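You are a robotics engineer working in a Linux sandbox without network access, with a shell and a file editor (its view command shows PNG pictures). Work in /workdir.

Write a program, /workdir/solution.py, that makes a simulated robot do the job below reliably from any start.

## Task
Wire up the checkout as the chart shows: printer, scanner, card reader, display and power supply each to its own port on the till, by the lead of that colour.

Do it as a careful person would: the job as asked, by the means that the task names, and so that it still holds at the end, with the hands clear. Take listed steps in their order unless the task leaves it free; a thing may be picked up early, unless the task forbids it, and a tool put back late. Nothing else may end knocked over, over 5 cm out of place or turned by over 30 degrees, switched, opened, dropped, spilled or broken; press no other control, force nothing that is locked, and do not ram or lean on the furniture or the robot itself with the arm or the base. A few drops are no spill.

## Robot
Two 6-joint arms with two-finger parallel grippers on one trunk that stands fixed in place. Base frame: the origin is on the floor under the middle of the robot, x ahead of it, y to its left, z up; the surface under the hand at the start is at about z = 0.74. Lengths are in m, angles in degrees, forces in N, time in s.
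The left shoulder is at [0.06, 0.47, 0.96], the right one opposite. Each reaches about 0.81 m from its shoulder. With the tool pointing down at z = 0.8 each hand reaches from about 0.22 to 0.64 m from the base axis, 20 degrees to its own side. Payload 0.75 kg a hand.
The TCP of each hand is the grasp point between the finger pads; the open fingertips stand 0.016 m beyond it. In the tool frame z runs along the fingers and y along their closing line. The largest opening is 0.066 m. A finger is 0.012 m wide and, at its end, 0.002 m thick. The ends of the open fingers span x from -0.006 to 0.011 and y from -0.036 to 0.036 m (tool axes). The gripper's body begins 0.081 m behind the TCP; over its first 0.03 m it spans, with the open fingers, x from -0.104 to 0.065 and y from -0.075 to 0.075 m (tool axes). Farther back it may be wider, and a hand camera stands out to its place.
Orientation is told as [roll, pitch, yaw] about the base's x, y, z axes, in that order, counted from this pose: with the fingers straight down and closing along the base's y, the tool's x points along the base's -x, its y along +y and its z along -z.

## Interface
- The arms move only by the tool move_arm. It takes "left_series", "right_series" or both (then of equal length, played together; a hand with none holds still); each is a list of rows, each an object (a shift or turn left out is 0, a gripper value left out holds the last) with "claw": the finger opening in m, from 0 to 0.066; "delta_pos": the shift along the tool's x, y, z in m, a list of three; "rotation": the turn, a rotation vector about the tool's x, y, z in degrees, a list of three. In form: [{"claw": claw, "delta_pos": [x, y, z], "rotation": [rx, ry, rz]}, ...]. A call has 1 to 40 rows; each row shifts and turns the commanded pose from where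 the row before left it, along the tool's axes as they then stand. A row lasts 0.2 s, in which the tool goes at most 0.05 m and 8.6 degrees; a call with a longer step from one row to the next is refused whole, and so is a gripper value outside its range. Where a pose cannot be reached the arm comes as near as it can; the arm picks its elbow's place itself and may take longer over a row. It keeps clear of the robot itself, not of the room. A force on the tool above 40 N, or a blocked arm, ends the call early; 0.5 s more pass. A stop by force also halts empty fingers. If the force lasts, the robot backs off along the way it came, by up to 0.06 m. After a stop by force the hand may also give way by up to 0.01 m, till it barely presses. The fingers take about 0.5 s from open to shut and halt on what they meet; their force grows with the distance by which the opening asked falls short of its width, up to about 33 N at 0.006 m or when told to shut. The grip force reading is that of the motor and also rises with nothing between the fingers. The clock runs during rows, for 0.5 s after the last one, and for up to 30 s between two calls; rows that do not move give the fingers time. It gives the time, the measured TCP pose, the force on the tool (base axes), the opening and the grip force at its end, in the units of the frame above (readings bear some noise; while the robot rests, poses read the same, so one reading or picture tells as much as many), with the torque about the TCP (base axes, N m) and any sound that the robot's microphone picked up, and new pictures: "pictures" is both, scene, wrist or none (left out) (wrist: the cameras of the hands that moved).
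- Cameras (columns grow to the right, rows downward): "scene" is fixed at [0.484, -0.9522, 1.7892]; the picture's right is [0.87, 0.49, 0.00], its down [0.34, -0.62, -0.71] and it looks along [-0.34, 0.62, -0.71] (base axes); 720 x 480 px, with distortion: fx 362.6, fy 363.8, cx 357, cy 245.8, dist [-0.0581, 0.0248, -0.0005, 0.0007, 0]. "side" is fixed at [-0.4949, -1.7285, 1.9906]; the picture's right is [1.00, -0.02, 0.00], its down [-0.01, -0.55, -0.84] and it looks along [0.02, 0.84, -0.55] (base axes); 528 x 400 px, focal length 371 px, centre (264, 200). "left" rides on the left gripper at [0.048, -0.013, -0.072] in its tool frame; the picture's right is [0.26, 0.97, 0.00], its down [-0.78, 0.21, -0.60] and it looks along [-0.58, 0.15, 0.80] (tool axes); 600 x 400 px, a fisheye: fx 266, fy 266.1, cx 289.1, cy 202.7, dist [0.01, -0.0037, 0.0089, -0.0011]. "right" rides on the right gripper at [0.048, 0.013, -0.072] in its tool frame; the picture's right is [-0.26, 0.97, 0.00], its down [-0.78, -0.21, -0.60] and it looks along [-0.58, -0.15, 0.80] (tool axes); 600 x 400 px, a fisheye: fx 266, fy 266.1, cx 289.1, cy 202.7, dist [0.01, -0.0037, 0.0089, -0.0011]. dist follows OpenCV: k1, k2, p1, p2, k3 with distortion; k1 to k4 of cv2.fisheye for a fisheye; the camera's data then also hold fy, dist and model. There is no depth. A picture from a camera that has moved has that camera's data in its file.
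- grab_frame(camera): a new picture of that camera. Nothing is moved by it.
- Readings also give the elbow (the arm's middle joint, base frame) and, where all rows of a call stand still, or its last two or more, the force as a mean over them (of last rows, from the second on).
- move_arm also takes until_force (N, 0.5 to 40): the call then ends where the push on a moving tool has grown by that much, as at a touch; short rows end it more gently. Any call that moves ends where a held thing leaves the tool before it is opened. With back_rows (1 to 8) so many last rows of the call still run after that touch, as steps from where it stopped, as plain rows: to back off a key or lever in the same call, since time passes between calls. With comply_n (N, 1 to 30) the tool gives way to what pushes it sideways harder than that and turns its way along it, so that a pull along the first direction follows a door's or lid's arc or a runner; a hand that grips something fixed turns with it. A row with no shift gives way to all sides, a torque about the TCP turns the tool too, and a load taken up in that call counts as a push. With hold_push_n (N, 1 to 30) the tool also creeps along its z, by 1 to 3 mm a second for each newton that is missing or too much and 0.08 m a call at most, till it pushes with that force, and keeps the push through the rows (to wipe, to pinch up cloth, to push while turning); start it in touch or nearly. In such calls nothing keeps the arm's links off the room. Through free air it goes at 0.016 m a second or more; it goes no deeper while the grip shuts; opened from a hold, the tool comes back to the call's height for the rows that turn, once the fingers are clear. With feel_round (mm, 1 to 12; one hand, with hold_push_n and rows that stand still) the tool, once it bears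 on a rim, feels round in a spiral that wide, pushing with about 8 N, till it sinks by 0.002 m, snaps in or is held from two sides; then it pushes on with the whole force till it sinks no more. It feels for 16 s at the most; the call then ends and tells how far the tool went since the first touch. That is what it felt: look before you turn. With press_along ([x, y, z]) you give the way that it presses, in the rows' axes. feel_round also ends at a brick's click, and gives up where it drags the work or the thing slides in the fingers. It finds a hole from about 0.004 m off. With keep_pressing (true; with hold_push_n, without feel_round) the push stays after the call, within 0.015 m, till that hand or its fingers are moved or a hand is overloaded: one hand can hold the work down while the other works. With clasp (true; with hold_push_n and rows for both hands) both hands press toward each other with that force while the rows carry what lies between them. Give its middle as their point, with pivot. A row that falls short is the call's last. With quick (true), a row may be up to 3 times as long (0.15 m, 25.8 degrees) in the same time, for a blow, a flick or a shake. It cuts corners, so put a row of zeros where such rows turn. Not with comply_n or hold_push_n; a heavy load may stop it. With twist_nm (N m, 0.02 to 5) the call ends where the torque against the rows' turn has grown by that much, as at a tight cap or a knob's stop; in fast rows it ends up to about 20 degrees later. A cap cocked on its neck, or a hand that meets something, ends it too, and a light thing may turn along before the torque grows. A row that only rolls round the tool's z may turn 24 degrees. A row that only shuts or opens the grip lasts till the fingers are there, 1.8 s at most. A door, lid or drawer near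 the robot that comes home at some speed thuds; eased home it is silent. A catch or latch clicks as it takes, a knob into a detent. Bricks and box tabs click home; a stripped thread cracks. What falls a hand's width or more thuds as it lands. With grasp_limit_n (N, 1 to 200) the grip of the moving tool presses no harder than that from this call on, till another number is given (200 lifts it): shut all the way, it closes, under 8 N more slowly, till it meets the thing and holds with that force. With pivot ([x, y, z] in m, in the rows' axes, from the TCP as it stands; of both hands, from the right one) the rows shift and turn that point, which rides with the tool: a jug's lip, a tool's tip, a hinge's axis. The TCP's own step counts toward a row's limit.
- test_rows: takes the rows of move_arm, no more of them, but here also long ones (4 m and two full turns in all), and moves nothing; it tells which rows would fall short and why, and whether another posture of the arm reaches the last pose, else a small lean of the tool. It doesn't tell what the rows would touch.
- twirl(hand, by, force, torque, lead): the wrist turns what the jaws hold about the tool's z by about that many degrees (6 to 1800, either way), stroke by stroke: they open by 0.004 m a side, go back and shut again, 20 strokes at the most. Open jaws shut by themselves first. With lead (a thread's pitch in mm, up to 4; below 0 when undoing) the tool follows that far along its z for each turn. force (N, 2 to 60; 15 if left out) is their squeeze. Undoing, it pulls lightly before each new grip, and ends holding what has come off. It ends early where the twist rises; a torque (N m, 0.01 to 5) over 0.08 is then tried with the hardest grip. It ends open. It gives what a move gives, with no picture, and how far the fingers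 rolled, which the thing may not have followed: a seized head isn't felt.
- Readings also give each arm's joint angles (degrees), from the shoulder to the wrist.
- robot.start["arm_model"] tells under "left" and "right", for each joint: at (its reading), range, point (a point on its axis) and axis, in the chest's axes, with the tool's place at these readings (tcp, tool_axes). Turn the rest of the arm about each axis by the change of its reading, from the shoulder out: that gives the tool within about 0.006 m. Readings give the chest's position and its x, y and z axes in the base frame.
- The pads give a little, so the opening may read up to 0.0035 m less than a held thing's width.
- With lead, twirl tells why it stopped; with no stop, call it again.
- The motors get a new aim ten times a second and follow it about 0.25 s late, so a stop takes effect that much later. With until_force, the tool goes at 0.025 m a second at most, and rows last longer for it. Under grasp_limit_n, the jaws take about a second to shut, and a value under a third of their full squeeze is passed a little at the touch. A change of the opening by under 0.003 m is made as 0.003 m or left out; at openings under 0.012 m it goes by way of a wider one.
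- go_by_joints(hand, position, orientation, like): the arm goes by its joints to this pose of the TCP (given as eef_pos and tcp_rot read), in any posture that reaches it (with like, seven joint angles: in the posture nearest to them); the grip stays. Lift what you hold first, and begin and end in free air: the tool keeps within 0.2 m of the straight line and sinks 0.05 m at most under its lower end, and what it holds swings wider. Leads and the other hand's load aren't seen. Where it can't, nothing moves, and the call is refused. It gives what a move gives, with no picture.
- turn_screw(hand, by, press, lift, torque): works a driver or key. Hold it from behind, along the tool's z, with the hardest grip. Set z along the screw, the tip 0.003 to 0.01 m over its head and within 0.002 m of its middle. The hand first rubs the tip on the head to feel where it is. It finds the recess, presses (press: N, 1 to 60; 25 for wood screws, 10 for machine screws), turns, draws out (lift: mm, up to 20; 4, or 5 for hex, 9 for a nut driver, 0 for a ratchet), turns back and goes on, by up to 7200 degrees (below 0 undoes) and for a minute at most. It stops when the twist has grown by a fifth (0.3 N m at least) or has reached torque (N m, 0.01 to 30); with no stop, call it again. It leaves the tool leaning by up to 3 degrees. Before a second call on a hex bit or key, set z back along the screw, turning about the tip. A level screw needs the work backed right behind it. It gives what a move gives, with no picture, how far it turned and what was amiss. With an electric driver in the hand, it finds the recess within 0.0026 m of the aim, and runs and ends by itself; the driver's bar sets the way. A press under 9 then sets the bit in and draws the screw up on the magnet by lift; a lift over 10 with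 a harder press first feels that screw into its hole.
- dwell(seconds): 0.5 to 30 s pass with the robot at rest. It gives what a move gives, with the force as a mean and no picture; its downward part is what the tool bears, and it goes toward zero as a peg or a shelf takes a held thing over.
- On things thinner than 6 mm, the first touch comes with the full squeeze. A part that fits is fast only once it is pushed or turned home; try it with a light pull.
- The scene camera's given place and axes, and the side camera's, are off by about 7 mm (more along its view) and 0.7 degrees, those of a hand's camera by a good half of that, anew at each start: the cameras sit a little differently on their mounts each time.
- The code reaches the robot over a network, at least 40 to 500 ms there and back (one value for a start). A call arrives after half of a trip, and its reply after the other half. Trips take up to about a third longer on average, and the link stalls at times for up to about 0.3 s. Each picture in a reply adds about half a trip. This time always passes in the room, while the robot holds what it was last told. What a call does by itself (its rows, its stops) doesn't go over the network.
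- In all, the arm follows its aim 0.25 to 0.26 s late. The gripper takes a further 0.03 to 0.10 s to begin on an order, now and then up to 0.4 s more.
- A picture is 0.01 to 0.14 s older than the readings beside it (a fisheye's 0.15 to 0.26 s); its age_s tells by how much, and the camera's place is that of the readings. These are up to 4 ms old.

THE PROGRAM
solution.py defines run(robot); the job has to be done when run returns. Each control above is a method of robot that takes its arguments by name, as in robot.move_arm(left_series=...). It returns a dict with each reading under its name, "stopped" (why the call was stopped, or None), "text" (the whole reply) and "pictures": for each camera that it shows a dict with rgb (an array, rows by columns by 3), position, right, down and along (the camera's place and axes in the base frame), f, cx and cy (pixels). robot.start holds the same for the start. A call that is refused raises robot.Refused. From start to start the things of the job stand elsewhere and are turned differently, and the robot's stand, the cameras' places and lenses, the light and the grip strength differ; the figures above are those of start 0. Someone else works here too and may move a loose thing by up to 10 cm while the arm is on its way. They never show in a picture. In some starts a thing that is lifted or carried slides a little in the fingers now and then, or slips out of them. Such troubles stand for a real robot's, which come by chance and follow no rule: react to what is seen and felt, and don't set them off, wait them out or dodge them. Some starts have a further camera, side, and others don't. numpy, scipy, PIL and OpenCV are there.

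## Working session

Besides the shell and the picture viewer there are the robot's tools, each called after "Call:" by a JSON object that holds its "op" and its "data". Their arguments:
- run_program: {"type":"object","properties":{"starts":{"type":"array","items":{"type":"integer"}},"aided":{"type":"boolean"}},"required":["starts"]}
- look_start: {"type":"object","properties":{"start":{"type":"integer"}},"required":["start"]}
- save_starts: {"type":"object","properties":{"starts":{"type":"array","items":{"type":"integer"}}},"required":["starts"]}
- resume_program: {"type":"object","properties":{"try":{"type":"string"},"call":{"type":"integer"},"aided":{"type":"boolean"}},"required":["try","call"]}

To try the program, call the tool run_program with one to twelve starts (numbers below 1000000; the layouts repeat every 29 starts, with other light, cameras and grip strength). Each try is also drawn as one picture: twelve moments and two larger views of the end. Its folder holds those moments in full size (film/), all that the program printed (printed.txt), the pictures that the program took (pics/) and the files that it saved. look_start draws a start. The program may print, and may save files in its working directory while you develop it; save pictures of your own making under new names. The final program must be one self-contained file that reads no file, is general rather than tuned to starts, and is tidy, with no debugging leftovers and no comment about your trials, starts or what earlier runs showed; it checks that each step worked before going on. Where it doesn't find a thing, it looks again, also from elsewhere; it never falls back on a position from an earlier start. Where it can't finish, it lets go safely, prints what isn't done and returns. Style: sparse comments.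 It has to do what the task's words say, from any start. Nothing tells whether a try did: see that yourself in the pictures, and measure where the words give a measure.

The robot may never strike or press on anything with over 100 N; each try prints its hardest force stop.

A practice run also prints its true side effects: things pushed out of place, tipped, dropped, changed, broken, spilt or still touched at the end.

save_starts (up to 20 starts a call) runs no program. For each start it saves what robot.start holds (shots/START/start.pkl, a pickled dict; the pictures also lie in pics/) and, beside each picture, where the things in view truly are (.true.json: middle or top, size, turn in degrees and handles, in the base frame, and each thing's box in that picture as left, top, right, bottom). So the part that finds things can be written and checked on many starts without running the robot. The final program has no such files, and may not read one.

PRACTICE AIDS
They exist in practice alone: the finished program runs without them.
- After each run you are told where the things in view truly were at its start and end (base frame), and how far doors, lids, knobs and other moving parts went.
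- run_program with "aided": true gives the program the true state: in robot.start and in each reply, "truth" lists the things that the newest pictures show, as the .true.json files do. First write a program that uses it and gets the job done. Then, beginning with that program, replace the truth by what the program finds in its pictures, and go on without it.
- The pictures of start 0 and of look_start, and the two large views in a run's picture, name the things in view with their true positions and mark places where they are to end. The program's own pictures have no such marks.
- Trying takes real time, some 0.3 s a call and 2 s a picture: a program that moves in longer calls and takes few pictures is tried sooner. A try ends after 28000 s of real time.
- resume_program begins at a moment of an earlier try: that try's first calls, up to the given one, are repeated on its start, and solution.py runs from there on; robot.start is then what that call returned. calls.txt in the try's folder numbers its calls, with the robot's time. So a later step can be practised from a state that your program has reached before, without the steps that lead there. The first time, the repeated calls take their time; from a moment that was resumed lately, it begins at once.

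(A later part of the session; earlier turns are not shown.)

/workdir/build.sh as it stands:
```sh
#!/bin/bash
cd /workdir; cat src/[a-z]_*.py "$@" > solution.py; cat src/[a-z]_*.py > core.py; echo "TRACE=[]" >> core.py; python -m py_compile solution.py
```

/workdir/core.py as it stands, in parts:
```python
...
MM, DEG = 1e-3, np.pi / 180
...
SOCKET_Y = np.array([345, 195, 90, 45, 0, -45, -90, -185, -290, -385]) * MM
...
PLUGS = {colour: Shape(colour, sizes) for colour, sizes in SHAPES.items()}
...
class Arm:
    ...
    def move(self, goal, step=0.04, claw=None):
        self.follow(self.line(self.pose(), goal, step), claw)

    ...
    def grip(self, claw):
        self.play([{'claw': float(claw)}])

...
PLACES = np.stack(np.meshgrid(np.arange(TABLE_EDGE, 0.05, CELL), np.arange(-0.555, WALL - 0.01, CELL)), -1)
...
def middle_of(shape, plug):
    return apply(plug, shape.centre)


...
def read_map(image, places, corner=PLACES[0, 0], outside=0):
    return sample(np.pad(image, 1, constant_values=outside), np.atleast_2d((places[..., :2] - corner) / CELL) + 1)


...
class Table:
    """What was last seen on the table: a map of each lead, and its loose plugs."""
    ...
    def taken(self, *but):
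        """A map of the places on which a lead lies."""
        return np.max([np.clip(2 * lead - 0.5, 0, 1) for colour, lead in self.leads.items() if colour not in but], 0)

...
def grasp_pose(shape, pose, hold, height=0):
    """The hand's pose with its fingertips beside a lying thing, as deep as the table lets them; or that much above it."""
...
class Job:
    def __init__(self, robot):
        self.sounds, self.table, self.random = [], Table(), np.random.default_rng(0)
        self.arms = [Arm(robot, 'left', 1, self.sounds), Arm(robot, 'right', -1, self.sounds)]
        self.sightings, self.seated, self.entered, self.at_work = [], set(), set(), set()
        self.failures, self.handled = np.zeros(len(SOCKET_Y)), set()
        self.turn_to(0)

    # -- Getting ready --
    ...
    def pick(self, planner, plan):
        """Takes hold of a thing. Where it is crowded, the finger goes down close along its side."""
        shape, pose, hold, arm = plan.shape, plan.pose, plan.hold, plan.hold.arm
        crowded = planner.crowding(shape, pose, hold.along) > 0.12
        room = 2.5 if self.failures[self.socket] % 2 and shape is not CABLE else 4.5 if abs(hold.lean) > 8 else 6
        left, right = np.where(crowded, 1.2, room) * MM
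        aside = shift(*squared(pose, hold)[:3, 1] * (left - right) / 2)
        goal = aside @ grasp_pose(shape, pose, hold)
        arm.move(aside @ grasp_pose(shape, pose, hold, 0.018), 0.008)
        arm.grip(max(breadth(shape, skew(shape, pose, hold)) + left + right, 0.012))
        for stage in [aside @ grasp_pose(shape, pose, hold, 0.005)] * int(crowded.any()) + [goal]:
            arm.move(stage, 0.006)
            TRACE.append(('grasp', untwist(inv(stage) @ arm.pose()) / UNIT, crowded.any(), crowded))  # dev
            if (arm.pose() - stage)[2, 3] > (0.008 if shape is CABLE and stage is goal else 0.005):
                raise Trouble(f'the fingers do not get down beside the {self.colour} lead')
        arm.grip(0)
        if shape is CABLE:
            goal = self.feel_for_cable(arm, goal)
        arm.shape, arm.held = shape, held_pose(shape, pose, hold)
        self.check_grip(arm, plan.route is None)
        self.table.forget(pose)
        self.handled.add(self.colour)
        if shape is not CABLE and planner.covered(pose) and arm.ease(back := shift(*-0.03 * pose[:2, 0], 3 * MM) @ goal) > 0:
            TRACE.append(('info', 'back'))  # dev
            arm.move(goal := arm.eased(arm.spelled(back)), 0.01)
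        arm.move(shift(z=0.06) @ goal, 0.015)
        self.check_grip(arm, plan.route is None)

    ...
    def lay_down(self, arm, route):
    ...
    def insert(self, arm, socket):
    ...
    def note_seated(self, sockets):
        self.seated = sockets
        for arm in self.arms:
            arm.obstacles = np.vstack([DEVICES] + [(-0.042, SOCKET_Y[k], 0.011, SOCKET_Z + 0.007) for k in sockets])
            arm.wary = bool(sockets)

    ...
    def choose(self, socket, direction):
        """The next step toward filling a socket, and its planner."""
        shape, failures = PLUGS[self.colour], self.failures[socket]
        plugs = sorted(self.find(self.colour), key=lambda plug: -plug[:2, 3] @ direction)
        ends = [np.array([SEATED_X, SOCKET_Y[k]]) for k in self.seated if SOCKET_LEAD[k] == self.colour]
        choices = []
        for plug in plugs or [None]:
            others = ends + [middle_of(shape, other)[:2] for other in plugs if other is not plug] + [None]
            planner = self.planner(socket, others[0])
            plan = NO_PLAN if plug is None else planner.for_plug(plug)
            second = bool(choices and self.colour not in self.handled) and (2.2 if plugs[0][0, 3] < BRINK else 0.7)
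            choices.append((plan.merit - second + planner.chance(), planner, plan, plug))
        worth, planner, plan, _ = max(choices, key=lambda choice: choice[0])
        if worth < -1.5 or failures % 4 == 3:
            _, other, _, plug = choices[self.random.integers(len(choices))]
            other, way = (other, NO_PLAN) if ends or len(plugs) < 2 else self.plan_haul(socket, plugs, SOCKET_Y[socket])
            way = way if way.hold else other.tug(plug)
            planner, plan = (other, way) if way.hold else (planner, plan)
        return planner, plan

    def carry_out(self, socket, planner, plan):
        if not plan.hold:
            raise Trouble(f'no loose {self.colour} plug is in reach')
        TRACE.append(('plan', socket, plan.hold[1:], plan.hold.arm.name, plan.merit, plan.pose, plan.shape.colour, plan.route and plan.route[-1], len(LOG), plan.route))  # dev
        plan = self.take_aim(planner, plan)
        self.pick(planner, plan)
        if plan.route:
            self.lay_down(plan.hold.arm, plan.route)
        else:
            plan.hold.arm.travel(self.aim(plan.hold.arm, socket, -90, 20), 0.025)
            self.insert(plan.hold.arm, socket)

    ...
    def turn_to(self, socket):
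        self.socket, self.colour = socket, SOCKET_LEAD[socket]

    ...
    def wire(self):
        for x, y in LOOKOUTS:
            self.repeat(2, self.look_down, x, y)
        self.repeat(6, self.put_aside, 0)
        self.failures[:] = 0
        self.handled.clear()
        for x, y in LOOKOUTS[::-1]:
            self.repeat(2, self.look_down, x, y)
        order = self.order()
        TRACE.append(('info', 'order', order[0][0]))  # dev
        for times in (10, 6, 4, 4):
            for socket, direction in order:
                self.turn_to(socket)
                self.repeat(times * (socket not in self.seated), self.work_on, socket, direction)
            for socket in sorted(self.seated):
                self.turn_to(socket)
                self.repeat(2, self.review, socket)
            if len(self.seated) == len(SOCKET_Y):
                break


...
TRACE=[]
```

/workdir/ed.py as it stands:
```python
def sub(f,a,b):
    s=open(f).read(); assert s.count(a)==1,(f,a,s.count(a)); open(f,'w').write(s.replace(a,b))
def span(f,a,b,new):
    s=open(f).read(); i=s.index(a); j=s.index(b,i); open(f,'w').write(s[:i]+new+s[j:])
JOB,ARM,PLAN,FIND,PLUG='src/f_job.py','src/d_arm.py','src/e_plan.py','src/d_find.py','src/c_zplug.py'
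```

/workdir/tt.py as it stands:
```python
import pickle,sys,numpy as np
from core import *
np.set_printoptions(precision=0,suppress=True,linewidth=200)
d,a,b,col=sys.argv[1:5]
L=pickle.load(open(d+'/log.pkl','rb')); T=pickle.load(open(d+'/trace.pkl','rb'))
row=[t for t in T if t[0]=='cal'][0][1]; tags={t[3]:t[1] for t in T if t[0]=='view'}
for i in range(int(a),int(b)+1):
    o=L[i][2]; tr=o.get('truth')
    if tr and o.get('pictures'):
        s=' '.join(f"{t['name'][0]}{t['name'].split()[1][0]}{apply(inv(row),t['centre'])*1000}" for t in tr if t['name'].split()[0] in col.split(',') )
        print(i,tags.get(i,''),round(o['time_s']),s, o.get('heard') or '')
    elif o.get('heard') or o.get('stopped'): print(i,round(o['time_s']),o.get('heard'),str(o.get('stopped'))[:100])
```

```bash
cd /workdir && sed -n 250,290p src/f_job.py && cat src/d_arm.py && cat x5.py rec.py
```

```text
            arm.move(stage, 0.006)
            TRACE.append(('grasp', untwist(inv(stage) @ arm.pose()) / UNIT, crowded.any(), crowded))  # dev
            if (arm.pose() - stage)[2, 3] > (0.008 if shape is CABLE and stage is goal else 0.005):
                raise Trouble(f'the fingers do not get down beside the {self.colour} lead')
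        arm.grip(0)
        if shape is CABLE:
            goal = self.feel_for_cable(arm, goal)
        arm.shape, arm.held = shape, held_pose(shape, pose, hold)
        self.check_grip(arm, plan.route is None)
        self.table.forget(pose)
        self.handled.add(self.colour)
        if shape is not CABLE and planner.covered(pose) and arm.ease(back := shift(*-0.03 * pose[:2, 0], 3 * MM) @ goal) > 0:
            TRACE.append(('info', 'back'))  # dev
            arm.move(goal := arm.eased(arm.spelled(back)), 0.01)
        arm.move(shift(z=0.06) @ goal, 0.015)
        self.check_grip(arm, plan.route is None)

    def feel_for_cable(self, arm, pose):
        """A cable may arch above the table, so empty fingers try again higher up."""
        for _ in range(3):
            if arm.opening < PINCHED:
                arm.grip(0.016)
                arm.move(pose := shift(z=0.011) @ pose, 0.006)
                arm.grip(0)
                TRACE.append(('info', 'higher', round(arm.opening * 1000, 1)))  # dev
        return pose

    def check_grip(self, arm, by_sides=True):
        shape = arm.shape
        least, most = 2 * shape.half_width - 2.5 * MM, 2 * shape.half_width + 0.5 * MM
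        if shape is CABLE:
            least = PINCHED
        elif shape.round or not by_sides:
            least, most = 2 * min(shape.half) - 2.5 * MM, 2 * np.hypot(*shape.half[1:])
        TRACE.append(('opening', arm.opening, 2 * shape.half_width))  # dev
        if not least < arm.opening < most:
            raise Trouble(f'the fingers do not hold the {self.colour} lead as they should')

    def let_go(self, arm):
        """Opens and lifts the fingers. If they lean, they first tip the plug over onto its face."""
        arm.grip(min(arm.opening + 0.01, 0.066))


# ---- The arms ----

COMPLIANCE = np.array([0.8, 0.17, 0.24, 0.7, 0.36, 4]) * DEG
LONGEST_LAG, HARDEST_PULL = 0.067, 20

# The devices as boxes: front x, middle y, half width, height.
DEVICES = np.array([(0, 345, 61, 100), (20, 345, 50, 140), (0, 195, 34, 67), (8, 195, 35, 140), (0, 0, 119, 67),
                    (0, -185, 36, 80), (30, -185, 36, 125), (0, -290, 37, 67), (48, -290, 71, 210),
                    (0, -385, 29, 67)]) * MM
# The robot itself, in the base frame: the front and top of its mounting plate, the radius and top of an arm's foot.
PLATE, FOOT = (0.181, 0.83), (0.11, 0.93)


def skin(*lines):
    """Points along these lines (mm) on one half of the hand."""
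    return np.vstack([np.linspace(a, b, 6) for line in lines for a, b in zip(line, line[1:])]) * MM


FINGER_SKIN = skin([(-1, 2, 15), (-24, 27, -54), (-24, 42, -81)], [(9, 2, 16), (18, 22, -30), (27, 29, -45), (19, 42, -81)])
HAND_SKIN = skin([(-104, 0, -81), (-104, 23, -81), (-30, 23, -81)], [(30, 30, -81), (65, 30, -65), (65, 0, -65)],
                 [(-9, 30, -62), (-9, 76, -62), (16, 76, -62), (16, 76, -92), (-9, 76, -92)],
                 [(-35, 25, -200), (35, 25, -200)])


def margins(joints):
    """The room that is left to the stretched arm, the straight wrist and the roll's stop; 1 is plenty."""
    q = joints / DEG
    return min((q[2] - 26) / 25, (67 - q[1]) / 8), min((q[4] - 12) / 15, (115 - abs(q[3])) / 20), (168 - abs(q[5])) / 15


class Trouble(Exception):
    """A step did not work."""


class Arm:
    """One arm. The motors' readings are corrected by what its camera has measured."""

    def __init__(self, robot, name, side, sounds):
        self.robot, self.name, self.side, self.sounds = robot, name, side, sounds
        self.shoulder, self.obstacles, self.wary = SHOULDER * [1, side, 1], DEVICES, False
        self.mount = frame(orthonormal([[0.2567 * side, 0.9665, 0], [-0.776, 0.2062 * side, -0.596],
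                                        [-0.5761, 0.1529 * side, 0.803]]), [0.0482, -0.0129 * side, -0.0728])
        self.row = shift(0.495, 0.035, 0.74)
        self.zeros, self.flange, self.trim = np.zeros(6), np.eye(4), np.eye(4)
        self.take(robot.start)
        self.command, self.lead, self.astray = self.reading, np.zeros(6), True
        self.shape = self.held = None

    def take(self, reply):
        turn = Rotation.from_euler('xyz', reply[self.name + '_tcp_rot'], degrees=True).as_matrix()
        self.reading = frame(turn @ DOWN, reply[self.name + '_eef_pos'])
        self.q = np.delete(reply[self.name + '_joint angles'], 2) * DEG
        self.opening = reply[self.name + '_opening']
        self.force = np.array(reply[self.name + '_wrist_force'])
        self.sounds += [sound for sound in ('snap', 'pop') if sound in str(reply.get('heard'))]

    def corrected(self, q, reading, zeros):
        return forward(self.side, q + zeros) @ inv(forward(self.side, q)) @ reading

    def pose(self):
        return inv(self.row) @ self.corrected(self.q, self.reading, self.zeros) @ self.flange @ self.trim

    def joints_for(self, pose):
        return inverse(self.side, self.row @ pose @ inv(self.flange @ self.trim)) - self.zeros

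    def ease(self, *poses):
        """The least margin of these poses; none if the roll joint would have to go round between them."""
        joints = np.array([self.joints_for(pose) for pose in poses])
        return min(1, np.min([margins(q) for q in joints]), np.pi - np.ptp(joints[:, 5]))

    def gaps(self, pose, opening):
        """How far the hand stays from the obstacles, the robot and the wall, and its body from the table."""
        half = np.vstack([FINGER_SKIN + [0, opening / 2, 0], HAND_SKIN])
        points, slim = apply(pose, np.vstack([half, half * [1, -1, 1]])), np.tile(half[:, 2] > -0.05, 2)
        (x, y, z), (front, middle, half_width, top) = points.T[:, :, None], self.obstacles.T
        apart = np.maximum(np.maximum(front - x, z - top), np.abs(y - middle) - half_width).min(1) + 3 * MM * slim
        in_base = apply(self.row, points)
        about_foot = np.c_[np.linalg.norm((in_base - self.shoulder)[:, :2], axis=1), in_base[:, 2]]
        behind = min((in_base[:, ::2] - PLATE).max(1).min(), (about_foot - FOOT).max(1).min())
        return apart.min(), behind, WALL - 0.015 - y.max(), z[np.tile(half[:, 2] < -0.025, 2)].min() - 0.008

    def clearance(self, pose, opening):
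        return min(self.gaps(pose, opening))

    def sag(self, q):
        """How far each joint hangs off its aim, and the half width of its friction's dead band."""
        load = weight_torques(self.side, q)
        hang = load * [0, 0.165, 0.12, 0.6, 0.6, 0]
        band = np.abs(load) * [0, 0.135, 0.17, 0, 0, 0] + [0.12, 0, 0, 0.2, 0.2, 0.1]
        return hang * DEG, band * DEG

    def call(self, control, **arguments):
        try:
            reply = control(**arguments)
        except self.robot.Refused as refusal:
            raise Trouble(str(refusal))
        self.take(reply)
        if reply['stopped'] or 'out of reach' in reply['text']:
            self.command, self.astray = forward(self.side, self.q - self.sag(self.q)[0]), True
            raise Trouble(reply['stopped'] or f'a place is out of the {self.name} hand\'s reach')
        return reply

    def play(self, rows, **options):
        return self.call(self.robot.move_arm, **{self.name + '_series': rows}, **options)

    def send(self, aims, claw=None):
        """Plays joint aims as rows; long steps are split."""
        rows = []
        for q in aims:
            target = forward(self.side, q)
            step = untwist(inv(self.command) @ target)
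            parts = int(max(np.linalg.norm(step[:3]) / 0.048, np.linalg.norm(step[3:]) / (8.3 * DEG))) + 1
            for pose in [between(self.command, target, (i + 1) / parts) for i in range(parts)]:
                step, self.command = untwist(inv(self.command) @ pose), pose
                rows.append({'delta_pos': step[:3].tolist(), 'rotation': (step[3:] / DEG).tolist()})
        if claw is not None:
            rows[0]['claw'] = float(claw)
        for first in range(0, len(rows), 40):
            self.play(rows[first:first + 40])

    def jump(self, pose):
        """Goes by the joints, through free air; this also fixes the commanded pose."""
        q = self.joints_for(pose)
        target = forward(self.side, q - self.sag(q)[0])
        angles = Rotation.from_matrix(target[:3, :3] @ DOWN).as_euler('xyz', degrees=True)
        self.call(self.robot.go_by_joints, hand=self.name, position=target[:3, 3].tolist(), orientation=angles.tolist(),
                  like=np.insert(q / DEG, 2, 0).tolist())
        self.command, self.astray = target, False

    def held_back(self, pose):
        """Whether the hand has stayed behind this pose, or is pulled hard other than upward."""
        pull = np.linalg.norm(np.minimum(self.force, [np.inf, np.inf, 0]))
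        return pull > HARDEST_PULL or distance(self.pose(), pose) > 0.025 and self.ease(pose) > 0

    def follow(self, poses, claw=None):
        """One row to each pose, leading every joint by its friction, and then letting it rest.

        Once a lead can catch on a seated one, it is carried in short stages and taken back if it holds the hand.
        """
        aims, way, before, sent = [], np.zeros(6), self.q, 0
        start = checked = self.pose()
        for pose in poses:
            q = self.joints_for(pose)
            hang, band = self.sag(q)
            way = np.clip(way + (q - before) / (0.15 * DEG), -1, 1)
            aims.append(q - hang + way * band)
            before, last = q, len(aims) == len(poses)
            if last or self.wary and self.shape and distance(checked, pose) > 0.035:
                self.send(aims[sent:] + [aims[-1], q - hang] * last, None if sent else claw)
                sent, checked = len(aims), pose
                if self.wary and self.shape and self.held_back(pose):
                    self.send([*aims[::-1], self.joints_for(start)])
                    self.astray = True
                    raise Trouble('the lead is caught')
        self.astray |= distance(self.pose(), poses[-1]) > 6 * MM

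    def line(self, start, goal, step):
        gap = untwist(inv(start) @ goal)
        count = int(max(np.linalg.norm(gap[:3]) / step, np.linalg.norm(gap[3:]) / (7.5 * DEG))) + 1
        return [between(start, goal, (i + 1) / count) for i in range(count)]

    def move(self, goal, step=0.04, claw=None):
        self.follow(self.line(self.pose(), goal, step), claw)

    def spelled(self, pose):
        """Position and angles of a pose, with the yaw counted the way round that the roll joint takes."""
        q, (pitch, yaw, lean) = self.joints_for(pose), hand_angles(pose)
        rolled = self.side * (q[5] + q[3] * np.cos(q[4]) - q[0]) / DEG
        return np.r_[pose[:3, 3], pitch, rolled + wrap(yaw - rolled), lean]

    def eased(self, way, opening=0.02):
        """The pose for this position and these angles, moved into easy reach and clear of the obstacles."""
        shoulder, way = apply(inv(self.row), self.shoulder), np.array(way)
        for _ in range(60):
            pose = hand_pose(way[:3], *way[3:])
            (elbow, wrist, _), (ahead, behind, aside, _) = margins(self.joints_for(pose)), self.gaps(pose, opening)
            if elbow < -0.1:
                way[:2] += 3 * MM * unit(shoulder[:2] - way[:2])
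            elif wrist < 0.1 and way[3] < 15:
                way[3] += 1
            elif ahead < (0.035 if self.shape else 0.012):
                way[0] -= 3 * MM
            elif behind < 0.012:
                way[2] += 3 * MM
            elif aside < 0:
                way[1] -= 3 * MM
            else:
                break
        return pose

    def travel(self, goal, step=0.04, claw=None):
        first, last = self.spelled(self.pose()), self.spelled(goal)
        count = int(max(np.linalg.norm((last - first)[:3]) / step, np.linalg.norm((last - first)[3:]) / 7)) + 1
        ways = np.linspace(first, last, count + 1)[1:-1]
        self.follow([self.eased(way, max(self.opening, claw or 0)) for way in ways] + [goal], claw)
        if self.astray and self.ease(goal) > 0:
            self.jump(goal)

    def pressing_aim(self, pose, point, force):
        q = self.joints_for(pose)
        torques = jacobian(self.side, q, (self.row @ pose @ point)[:3, 3])[:3].T @ self.row[:3, :3] @ force
        return q - self.sag(q)[0] + self.lead + COMPLIANCE * torques

    def advance(self, pose, point, force=(0, 0, 0)):
        """One step to pose, pressing with a point of the hand. The joints keep the lead that they have needed.

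        A command far ahead of the hand counts as a blocked arm, so a hard push leans toward the arm's stiff direction.
        """
        force = np.array(force, float)
        for _ in range(60):
            aim = self.pressing_aim(pose, point, force)
            if np.linalg.norm((forward(self.side, aim) - self.reading)[:3, 3]) < LONGEST_LAG:
                break
            force -= np.sign(force[0]) * np.array([0.1, 0.3 * self.side, 0])
        self.send([aim, aim])

    def relax(self):
        self.lead = np.zeros(6)
        self.advance(self.pose(), np.eye(4))

    def learn(self, pose, gain):
        self.lead += gain * (self.joints_for(pose) - self.joints_for(self.pose()))

    def grip(self, claw):
        self.play([{'claw': float(claw)}])

    def look(self):
        return View(self.play([{}], pictures='wrist')['pictures'][self.name], self)


def calibrate(arms, sightings):
    """Fits the row's place and each arm's true joint zeros to the camera poses that the row has shown."""
    spread = np.r_[50, 100, 2, 3, np.tile([1.2, 0.5, 0.5, 3, 2, 2.5, 0.7, 0.7, 0.8, 0.2, 0.2, 0.1], len(arms))]

    def unpack(x):
        row = frame(rot_z(x[3] * DEG), x[:3] * MM + [0.495, 0.035, 0.74])
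        return row, {arm: (part[:6] * DEG, twist(part[6:] * UNIT)) for arm, part in zip(arms, x[4:].reshape(-1, 12))}

    def residuals(x):
        row, parts = unpack(x)
        out = [x / spread]
        for view, weight in sightings:
            zeros, flange = parts[view.arm]
            camera = view.arm.corrected(view.q, view.reading, zeros) @ flange @ view.arm.mount
            out.append(weight @ (untwist(inv(row @ view.camera) @ camera) / UNIT))
        return np.concatenate(out)

    x = np.zeros(len(spread))
    for step in range(5):
        r, jac = linearise(lambda d: residuals(x + d), len(x))
        misfit = np.sum(r[len(x):].reshape(-1, 6) ** 2, 1)
        weight = np.r_[np.ones(len(x)), np.repeat(1 / (1 + misfit / 20 * (step > 1)), 6)]
        x -= np.linalg.solve(jac.T * weight @ jac, jac.T * weight @ r)
    row, parts = unpack(x)
    for arm in arms:
        arm.row, (arm.zeros, arm.flange), arm.trim = row, parts[arm], np.eye(4)

LIMIT = 1700


import pickle as _pk
TRACE = []
LOG = []
class Rec:
    def __init__(s,r): s.r=r; s.start=r.start; s.Refused=r.Refused; s.log=LOG; LOG.append(('start',{},r.start))
    def __getattr__(s,n):
        def f(**k):
            o=getattr(s.r,n)(**k); s.log.append((n,k,o)); return o
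        return f
def note(tag, view, *more):
    view.truth = LOG[-1][2].get('truth', [])
    TRACE.append(('view', tag, view.arm.name, len(LOG) - 1, view.camera, view.opening, *more)); return view
def step(tag, arm, *more):
    TRACE.append(('step', tag, len(LOG) - 1, arm.force, *more))
_run=run
def run(robot):
    r=Rec(robot)
    try: _run(r)
    finally:
        _pk.dump(r.log,open('log.pkl','wb')); _pk.dump(globals().get('TRACE'),open('trace.pkl','wb'))
```

```bash
cd /workdir && cat src/d_find.py | sed -n 1,220p
```

```text
# ---- Loose plugs and cables ----

CELL = 1.5 * MM
PLACES = np.stack(np.meshgrid(np.arange(TABLE_EDGE, 0.05, CELL), np.arange(-0.555, WALL - 0.01, CELL)), -1)
BRIGHT = ('red', 'blue', 'yellow')
FAINTNESS = {'grey': 0.55}
CLEAR, DOUBTFUL = 2.2, 1.7
Found = namedtuple('Found', 'quality pose')


def lying(shape, x, y, degrees, rolled=0, dip=0):
    """A plug that rests on the table with its middle above x, y."""
    turn = rot_z(degrees * DEG) @ rot_y(dip * DEG) @ rot_x(rolled * DEG)
    return frame(turn, (x, y, np.abs(turn[2]) @ shape.half)) @ shift(shape.length / 2)


def middle_of(shape, plug):
    return apply(plug, shape.centre)


def unrolled(plug):
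    return plug @ frame(rot_x(-np.arctan2(plug[2, 1], plug[2, 2])))


def roll_of(shape, plug):
    """How far a plug is rolled from lying flat; it fits with either face up, and a round one with any."""
    period = 90 if shape.round else 180
    return (np.arctan2(plug[2, 1], plug[2, 2]) / DEG + period / 2) % period - period / 2


def on_its_side(plug):
    return bool(abs(plug[2, 2]) < 0.7)


def settle(view, like, shape, plug, spread):
    """Fits a lying plug's outline near this pose. Gives the pose, and the edges met and looked for."""
    level, steps = plug[:3, :3].T @ rot_z(heading(plug) * DEG), np.arange(-3, 3.1) * MM
    _, pose = search_plug(view, like, shape, inv(view.camera) @ plug, lattice(steps, steps, [0]) @ level.T,
                          [np.r_[0, 0, 0, level[:, 2] * a * DEG] for a in (-8, -4, 0, 4, 8)])
    spread = np.ravel(np.reshape(spread, (2, 3)) @ np.abs(level.T))
    pose, met, sought = track_plug(view, like, shape, pose, spread, (4, 3, 2))
    return view.camera @ pose, met, sought


def examine(view, shape, plug):
    """From a close picture: how a plug lies, also when it is rolled or dips, and how well its outline shows."""
    like, eye = likeness(view, shape.colour), view.camera[:3, 3]

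    def resting(plug, rolled, dip, lift=0):
        ray, height = middle_of(shape, plug) - eye, middle_of(shape, lying(shape, 0, 0, 0, rolled, dip))[2] + lift
        return shift(z=lift) @ lying(shape, *(eye + ray * (height - eye[2]) / ray[2])[:2], heading(plug), rolled, dip)

    def showing(plug):
        pose = inv(view.camera) @ plug
        edges = shape.outline(inv(pose)[:3, 3])
        uv, normal, strength = plug_edges(view, like, edges, pose, 2, shape.colour == 'grey')
        good = strength / (strength + 4) * np.exp(-0.8 * view.misfit(apply(pose, edges.at), uv, normal) ** 2)
        visible = edges.clear & view.sees(apply(pose, edges.at), 0.2 * MM)
        return sum(weight * good[part].sum() / max(part.sum(), least) for weight, least, part in (
            (0.7, 25, visible & (edges.sign < 0)), (0.3, 4, visible & (edges.sign == 0))))

    rolls = (-30, 0, 30) if shape.round else range(-80, 91, 20)
    starts = [resting(plug, rolled, 0) for rolled in rolls] + [resting(plug, 0, 15), resting(plug, 0, -15)]
    starts.append(resting(plug @ frame(rot_z(np.pi), (-shape.length, 0, 0)), 0, 0))
    fits = [settle(view, like, shape, start, (2, 2, 2, 5, 3, 3))[0] for start in starts]
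    plug = max(fits, key=lambda fit: showing(fit) - 0.02 * abs(np.sin(roll_of(shape, fit) * DEG)))
    lift, dip = middle_of(shape, plug)[2] - np.abs(plug[2, :3]) @ shape.half, -np.arcsin(plug[2, 0]) / DEG
    return resting(plug, roll_of(shape, plug), dip - np.clip(dip / 2, -6, 6), max(lift - 5 * MM, 0)), showing(plug)


def turned(points, degrees):
    """Level points turned by each of these angles."""
    return (points @ [1, 1j] * np.exp(1j * DEG * np.asarray(degrees))[..., None])[..., None].view(float)


def read_map(image, places, corner=PLACES[0, 0], outside=0):
    return sample(np.pad(image, 1, constant_values=outside), np.atleast_2d((places[..., :2] - corner) / CELL) + 1)


def in_device(shape, plug):
    x, y, _ = apply(plug, lattice([-shape.length, 0], [-5 * MM, 5 * MM], [0])).T[:, :, None]
    return np.any((x > DEVICES[:, 0] + 2 * MM) & (np.abs(y - DEVICES[:, 1]) < DEVICES[:, 2] - 2 * MM))


def same_plug(shape, a, b):
    along, across, _ = np.abs(apply(inv(frame(rot_z(heading(a) * DEG), middle_of(shape, a))), middle_of(shape, b)))
    return along < 26 * MM and across < shape.half_width + 2 * MM


def distinct(shape, plugs):
    kept = []
    for plug in sorted(plugs, key=lambda plug: -plug.quality):
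        if not any(same_plug(shape, other.pose, plug.pose) for other in kept):
            kept.append(plug)
    return kept


class Ground:
    """A picture laid flat on the table: where it is in sight, and how much each place looks like each lead."""

    def __init__(self, view, solids):
        self.view, eye = view, view.camera[:3, 3]
        self.rows = np.abs(PLACES[:, 0, 1] - eye[1]) < 0.21
        self.places = PLACES[self.rows]
        x, y = np.moveaxis(self.places, -1, 0)
        points = np.stack([x, y, 4 * MM + 0 * x], -1)
        in_camera = apply(inv(view.camera), points)
        seen = view.sees(in_camera[::2, ::2]) & (np.linalg.norm(in_camera[::2, ::2], axis=-1) < 0.03 + 1.4 * eye[2])
        for solid in solids:
            seen &= ~blocked(solid, eye, points[::2, ::2] - eye, 1.5 * MM)
        self.seen = cv2.resize(seen.astype(np.float32), x.shape[::-1], interpolation=cv2.INTER_NEAREST)
        self.alike = {colour: likeness(view, colour) for colour in PLUGS}
        uv = view.pixels(in_camera)
        self.leads = {colour: sample(like, uv).clip(0, 1) * self.seen for colour, like in self.alike.items()}
        self.leads['grey'] *= (1 - cv2.dilate(self.leads['blue'], np.ones((3, 3)))) * (1 - self.leads['black'])
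        self.leads['black'][x > -6 * MM] = 0

    def shown(self, colour, places, unseen):
        """How much these places look like the lead; where they are hidden, also by another lead, the value unseen."""
        seen = self.seen * np.min([1 - self.leads[other] for other in BRIGHT if other != colour], 0)
        return read_map(self.leads[colour] * seen + unseen * (1 - seen), places, self.places[0, 0], unseen)

    def shape_score(self, shape, middles, headings, half_width):
        """How much a body with a tail and bare surroundings shows at each middle (rows) and heading (columns)."""
        def mean(xs, ys, unseen):
            zone = turned(lattice(np.multiply(xs, MM), ys), headings)
            return self.shown(shape.colour, middles[:, None, None] + zone, unseen).mean(-1)

        inner, outer = half_width - 2 * MM, half_width + np.array([3, 4.5]) * MM
        body = [mean(np.add(x, (-3, 0, 3)), (-inner, 0, inner), 0.45) for x in (-9, 0, 9)]
        flanks = [mean(np.arange(-12, 13, 4), side * outer, 0.3) for side in (1, -1)]
        front = mean((20, 23, 26), np.array([-4, 0, 4]) * MM, 0.2)
        shoulders = mean((-20, -23, -26), np.array([-6.5, 6.5]) * MM, 0.2)
        tail = mean((-17, -20, -23, -26, -29), [0], 0.6)
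        return (0.5 * (np.min(body, 0) + np.mean(body, 0)) - 0.4 * np.min(flanks, 0) - 0.15 * np.max(flanks, 0)
                - 0.35 * front - 0.2 * shoulders + 0.35 * tail)

    def looks(self, shape, plug):
        """How much the picture shows an even top, a metal nose and a tail of the lead's colour at this pose."""
        view, side, faint = self.view, on_its_side(plug), FAINTNESS.get(shape.colour, 0)
        level = inv(view.camera) @ frame(rot_z(heading(plug) * DEG) @ rot_y(-np.arcsin(plug[2, 0])), plug[:3, 3])
        middle = np.array([-1, 0, 1]) * MM
        top, nose, tail = (view.pixels(apply(level, lattice(np.multiply(xs, MM), ys, [z])))[:, None] for xs, ys, z in (
            (np.arange(-27, -2, 2), np.linspace(-1, 1, 5) * (shape.half[1 + side] - 2.8 * MM), shape.half[2 - side]),
            ((4, 6, 8), middle, shape.nose_half[1 - side]), ((-33, -36, -39), middle, 2.5 * MM)))
        light = np.log(sample(view.relative, top).max(-1) + 0.03)
        glint = np.log(sample(view.relative, nose).max() + 0.03) - light.mean()
        top, nose, tail = (sample(self.alike[shape.colour], uv).clip(0, 1).mean() for uv in (top, nose, tail))
        looks = 0.5 * top + 0.3 * tail - 0.3 * nose - min(light.std(), 0.3) - (0.05 + 0.4 * faint) * side
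        if shape.colour == 'black':
            looks += 0.5 * min(glint - 0.6, 0) + 0.5 * min(light.mean() + 1.15, 0) - light.std()
        return looks + faint

    def plugs(self, shape):
        """The plugs of this colour that lie in the picture; a clear one has a quality of about 2.7."""
        blob = cv2.GaussianBlur(self.leads[shape.colour], (0, 0), 2.2)
        middles = self.places[(blob > 0.42) & (self.places[..., 0] < 0.03)][:3000]
        headings, found, give = np.arange(0, 360, 12), [], 0.15 / self.view.camera[2, 3]
        if not len(middles):
            return found
        scores = np.max([self.shape_score(shape, middles, headings, half) for half in shape.half[1:]], 0)
        for _ in range(8):
            i, j = np.unravel_index(scores.argmax(), scores.shape)
            if scores[i, j] < 0.7 - FAINTNESS.get(shape.colour, 0) / 4:
                break
            for rolled in (0,) if shape.round else (0, 90):
                guess, spread = lying(shape, *middles[i], headings[j], rolled), (3, 3, 0.6 * give, 2 * give, give, 4)
                plug, met, sought = settle(self.view, self.alike[shape.colour], shape, guess, spread)
                found.append(Found(met / max(sought, 35) + scores[i, j] + self.looks(shape, plug), plug))
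            along, across = np.abs(turned(middles - middles[i], -headings[j])).T
            scores[np.ix_((along < 10 * MM) & (across < 6 * MM), np.abs(wrap(headings - headings[j])) < 50)] = 0
        return distinct(shape, [plug for plug in found if plug.quality > 1.5 and not in_device(shape, plug.pose)])


class Table:
    """What was last seen on the table: a map of each lead, and its loose plugs."""

    def __init__(self):
        self.leads = {colour: np.zeros(PLACES.shape[:2], np.float32) for colour in PLUGS}
        self.plugs, self.doubts = {colour: [] for colour in PLUGS}, {colour: [] for colour in PLUGS}

    def update(self, ground):
        for colour, shape in PLUGS.items():
            self.leads[colour][ground.rows] += ground.seen * (ground.leads[colour] - self.leads[colour][ground.rows])
            new = [Found(quality - 0.3 * sum(same_plug(shape, pose, other) for other in self.doubts[colour]), pose)
                   for quality, pose in ground.plugs(shape)]
            spine = lattice(np.linspace(-0.04, 0.01, 6), [-0.006, 0.006], [0])
            old = [plug for plug in self.plugs[colour]
                   if read_map(ground.seen, apply(plug.pose, spine), ground.places[0, 0]).min() < 0.5]
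            self.plugs[colour] = distinct(shape, new + old)

    def forget(self, pose):
        for plugs in self.plugs.values():
            plugs[:] = [plug for plug in plugs if np.linalg.norm((plug.pose - pose)[:2, 3]) > 0.01]

    def expect(self, colour, pose):
        self.plugs[colour].insert(0, Found(DOUBTFUL + 0.01, pose))

    def doubt(self, colour, pose):
        """What looks like a plug there counts for less from now on."""
        self.doubts[colour].append(pose)
        self.forget(pose)

    def taken(self, *but):
        """A map of the places on which a lead lies."""
        return np.max([np.clip(2 * lead - 0.5, 0, 1) for colour, lead in self.leads.items() if colour not in but], 0)

    def strands(self, colour):
        """Places on the middle line of a lead's cable, and its headings there."""
        lead = cv2.GaussianBlur(self.leads[colour], (0, 0), 1.5)
        xx, yy, xy = (cv2.GaussianBlur(cv2.Sobel(lead, -1, *order) / 4, (0, 0), 1.5) for order in ((2, 0), (0, 2), (1, 1)))
        ridge = np.hypot(xx - yy, 2 * xy)
        thin = cv2.blur(lead, (11, 11)) < 0.75 * lead
        on = thin & (xx + yy < -0.03) & (ridge > -0.7 * (xx + yy)) & (lead > 0.85 * cv2.dilate(lead, np.ones((3, 3))))
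        on &= PLACES[..., 0] < -0.02
        if colour == 'grey':
            on &= cv2.dilate(self.leads['blue'], np.ones((9, 9))) < 0.5
        return PLACES[on], 0.5 * np.arctan2(2 * xy, xx - yy)[on] / DEG
```

```bash
cd /workdir && cat rp.py | head -80; grep -n "SOCKET_Y\b *=\|SOCKET_Z\|TABLE_EDGE *=\|BRINK" src/c_row.py src/b_view.py src/a_geom.py src/c_zplug.py | head -20
```

```text
"""replay helper: job state at call n"""
from vw import *
import core
np.set_printoptions(precision=0,suppress=True,linewidth=200)
class R: 
    class Refused(Exception): pass
def state(d,n,since=0):
    L,T=load(d); r=R(); r.start=L[0][2]; job=Job(r); cal=[t for t in T if t[0]=='cal'][0]
    for a,c in zip(job.arms,cal[2]): a.row=cal[1]; a.zeros,a.flange,a.mount=c
    for v in views(d,['down','hover']):
        if since<=v.i<=n: job.note_seated(v.seated); job.table.update(Ground(v,job.solids()))
    return job
def P(p): return f'({p[0,3]*1000:.0f},{p[1,3]*1000:.0f},{heading(p):.0f})'
def show(p):
    print('none' if not p.hold else (round(p.merit,2),p.hold.arm.name,p.hold[1:],p.shape.colour,P(p.pose),p.route and [(r[:3,3]*1000,hand_angles(r)) for r in p.route]))
src/c_row.py:7:SOCKET_Y = np.array([345, 195, 90, 45, 0, -45, -90, -185, -290, -385]) * MM
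src/c_row.py:9:SOCKET_Z = 40 * MM
src/c_row.py:115:        points = np.c_[0 * sockets, SOCKET_Y[sockets], SOCKET_Z + 0 * sockets]
src/c_zplug.py:78:TABLE_EDGE, BRINK, WALL = -0.265, -0.205, 0.637
src/c_zplug.py:211:        pose = frame(Rotation.from_euler('ZYX', angles, degrees=True).as_matrix(), (0, SOCKET_Y[socket], SOCKET_Z))
src/c_zplug.py:221:        [-1, 0, 1]) * MM, [SOCKET_Z + z * MM])]))).mean() for z in (0, -7))
```

```bash
cd /workdir && cat > e9.py <<'EOF'
from ed import *
sub(FIND,"""        self.plugs, self.doubts = {colour: [] for colour in PLUGS}, {colour: [] for colour in PLUGS}
""","""        self.plugs, self.doubts = {colour: [] for colour in PLUGS}, {colour: [] for colour in PLUGS}
        self.note_seated(())

    def note_seated(self, sockets):
        \"\"\"Marks the places under seated plugs and the first stretch of their cables, which is off the table.\"\"\"
        self.overhung = (PLACES[..., 0] > -0.08) & np.any([abs(PLACES[..., 1] - SOCKET_Y[k]) < 2.5 * MM for k in sockets], 0)
""")
sub(FIND,"""        \"\"\"A map of the places on which a lead lies.\"\"\"
        return np.max([np.clip(2 * lead - 0.5, 0, 1) for colour, lead in self.leads.items() if colour not in but], 0)
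""","""        \"\"\"A map of the places on or above which a lead lies.\"\"\"
        leads = [np.clip(2 * lead - 0.5, 0, 1) for colour, lead in self.leads.items() if colour not in but]
        return np.max(leads + [self.overhung], 0)
""")
sub(JOB,"""        self.seated = sockets
""","""        self.seated = sockets
        self.table.note_seated(sockets)
""")
sub(JOB,"""        self.failures, self.handled = np.zeros(len(SOCKET_Y)), set()
        self.turn_to(0)
""","""        self.start_afresh()
        self.turn_to(0)

    def start_afresh(self):
        \"\"\"Each socket counts its failures, and how many there were when its lead was last moved by the cable.\"\"\"
        self.failures, self.rearranged, self.handled = np.zeros(len(SOCKET_Y)), np.zeros(len(SOCKET_Y)), set()
""")
sub(JOB,"""        self.failures[:] = 0
        self.handled.clear()
""","""        self.start_afresh()
""")
sub(JOB,"""        if worth < -1.5 or failures % 4 == 3:
""","""        if worth < -1.5 or failures >= self.rearranged[socket] + 3:
            self.rearranged[socket] = failures
""")
sub(JOB,"""            self.lay_down(plan.hold.arm, plan.route)
""","""            self.lay_down(plan.hold.arm, plan.route)
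            self.failures[socket] += 0.5
""")
sub(JOB,"""room = 2.5 if self.failures[self.socket] % 2 and shape""","""room = 2.5 if self.failures[self.socket] % 2 >= 1 and shape""")
sub(JOB,"""        arm.move(aside @ grasp_pose(shape, pose, hold, 0.018), 0.008)
        arm.grip(max(breadth""","""        overhung = self.table.overhung[np.linalg.norm(PLACES - middle_of(shape, pose)[:2], axis=-1) < 0.03].any()
        arm.move(aside @ grasp_pose(shape, pose, hold, 0.05 if overhung else 0.018), 0.008)
        TRACE.append(('info', 'overhung')) if overhung else None  # dev
        arm.grip(max(breadth""")
sub(JOB,"""        \"\"\"Takes hold of a thing. Where it is crowded, the finger goes down close along its side.\"\"\"
""","""        \"\"\"Takes hold of a thing. Where it is crowded, the finger goes down close along its side.

        Beside a seated plug's cable, the fingers are narrowed above that cable so that they do not take it in.
        \"\"\"
""")
EOF
python e9.py && ./build.sh x5.py rec.py && python - <<'EOF'
import sys; sys.path.insert(0,'/workdir')
import core, numpy as np
t=core.Table(); print(t.overhung.shape,t.overhung.dtype,t.taken().dtype,t.taken('red').max())
t.note_seated({3,4}); print(t.overhung.sum(), t.taken().dtype, t.taken().max())
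print(core.read_map(t.taken(), np.array([[-0.05,0.045],[-0.05,0.05]])))
EOF
cat rp.py | wc -l; python tt.py runs/024* 2>&1 | head -3; ls runs | tail -18
```

```text
(788, 210) bool float32 0.0
516 float32 1.0
[1. 0.]
15
Traceback (most recent call last):
  File "/workdir/tt.py", line 4, in <module>
    d,a,b,col=sys.argv[1:5]
022_start156
022_start157
022_start84
023_start158
023_start159
023_start160
023_start161
023_start162
023_start163
023_start164
023_start165
023_start166
023_start167
023_start168
023_start169
024_start158
024_start162
024_start167
```

```bash
cd /workdir && sed -i 's/LIMIT = 1700/LIMIT = 2400/' x5.py && ./build.sh x5.py rec.py && cp -r src src_v12
```

```text
(no output)
```

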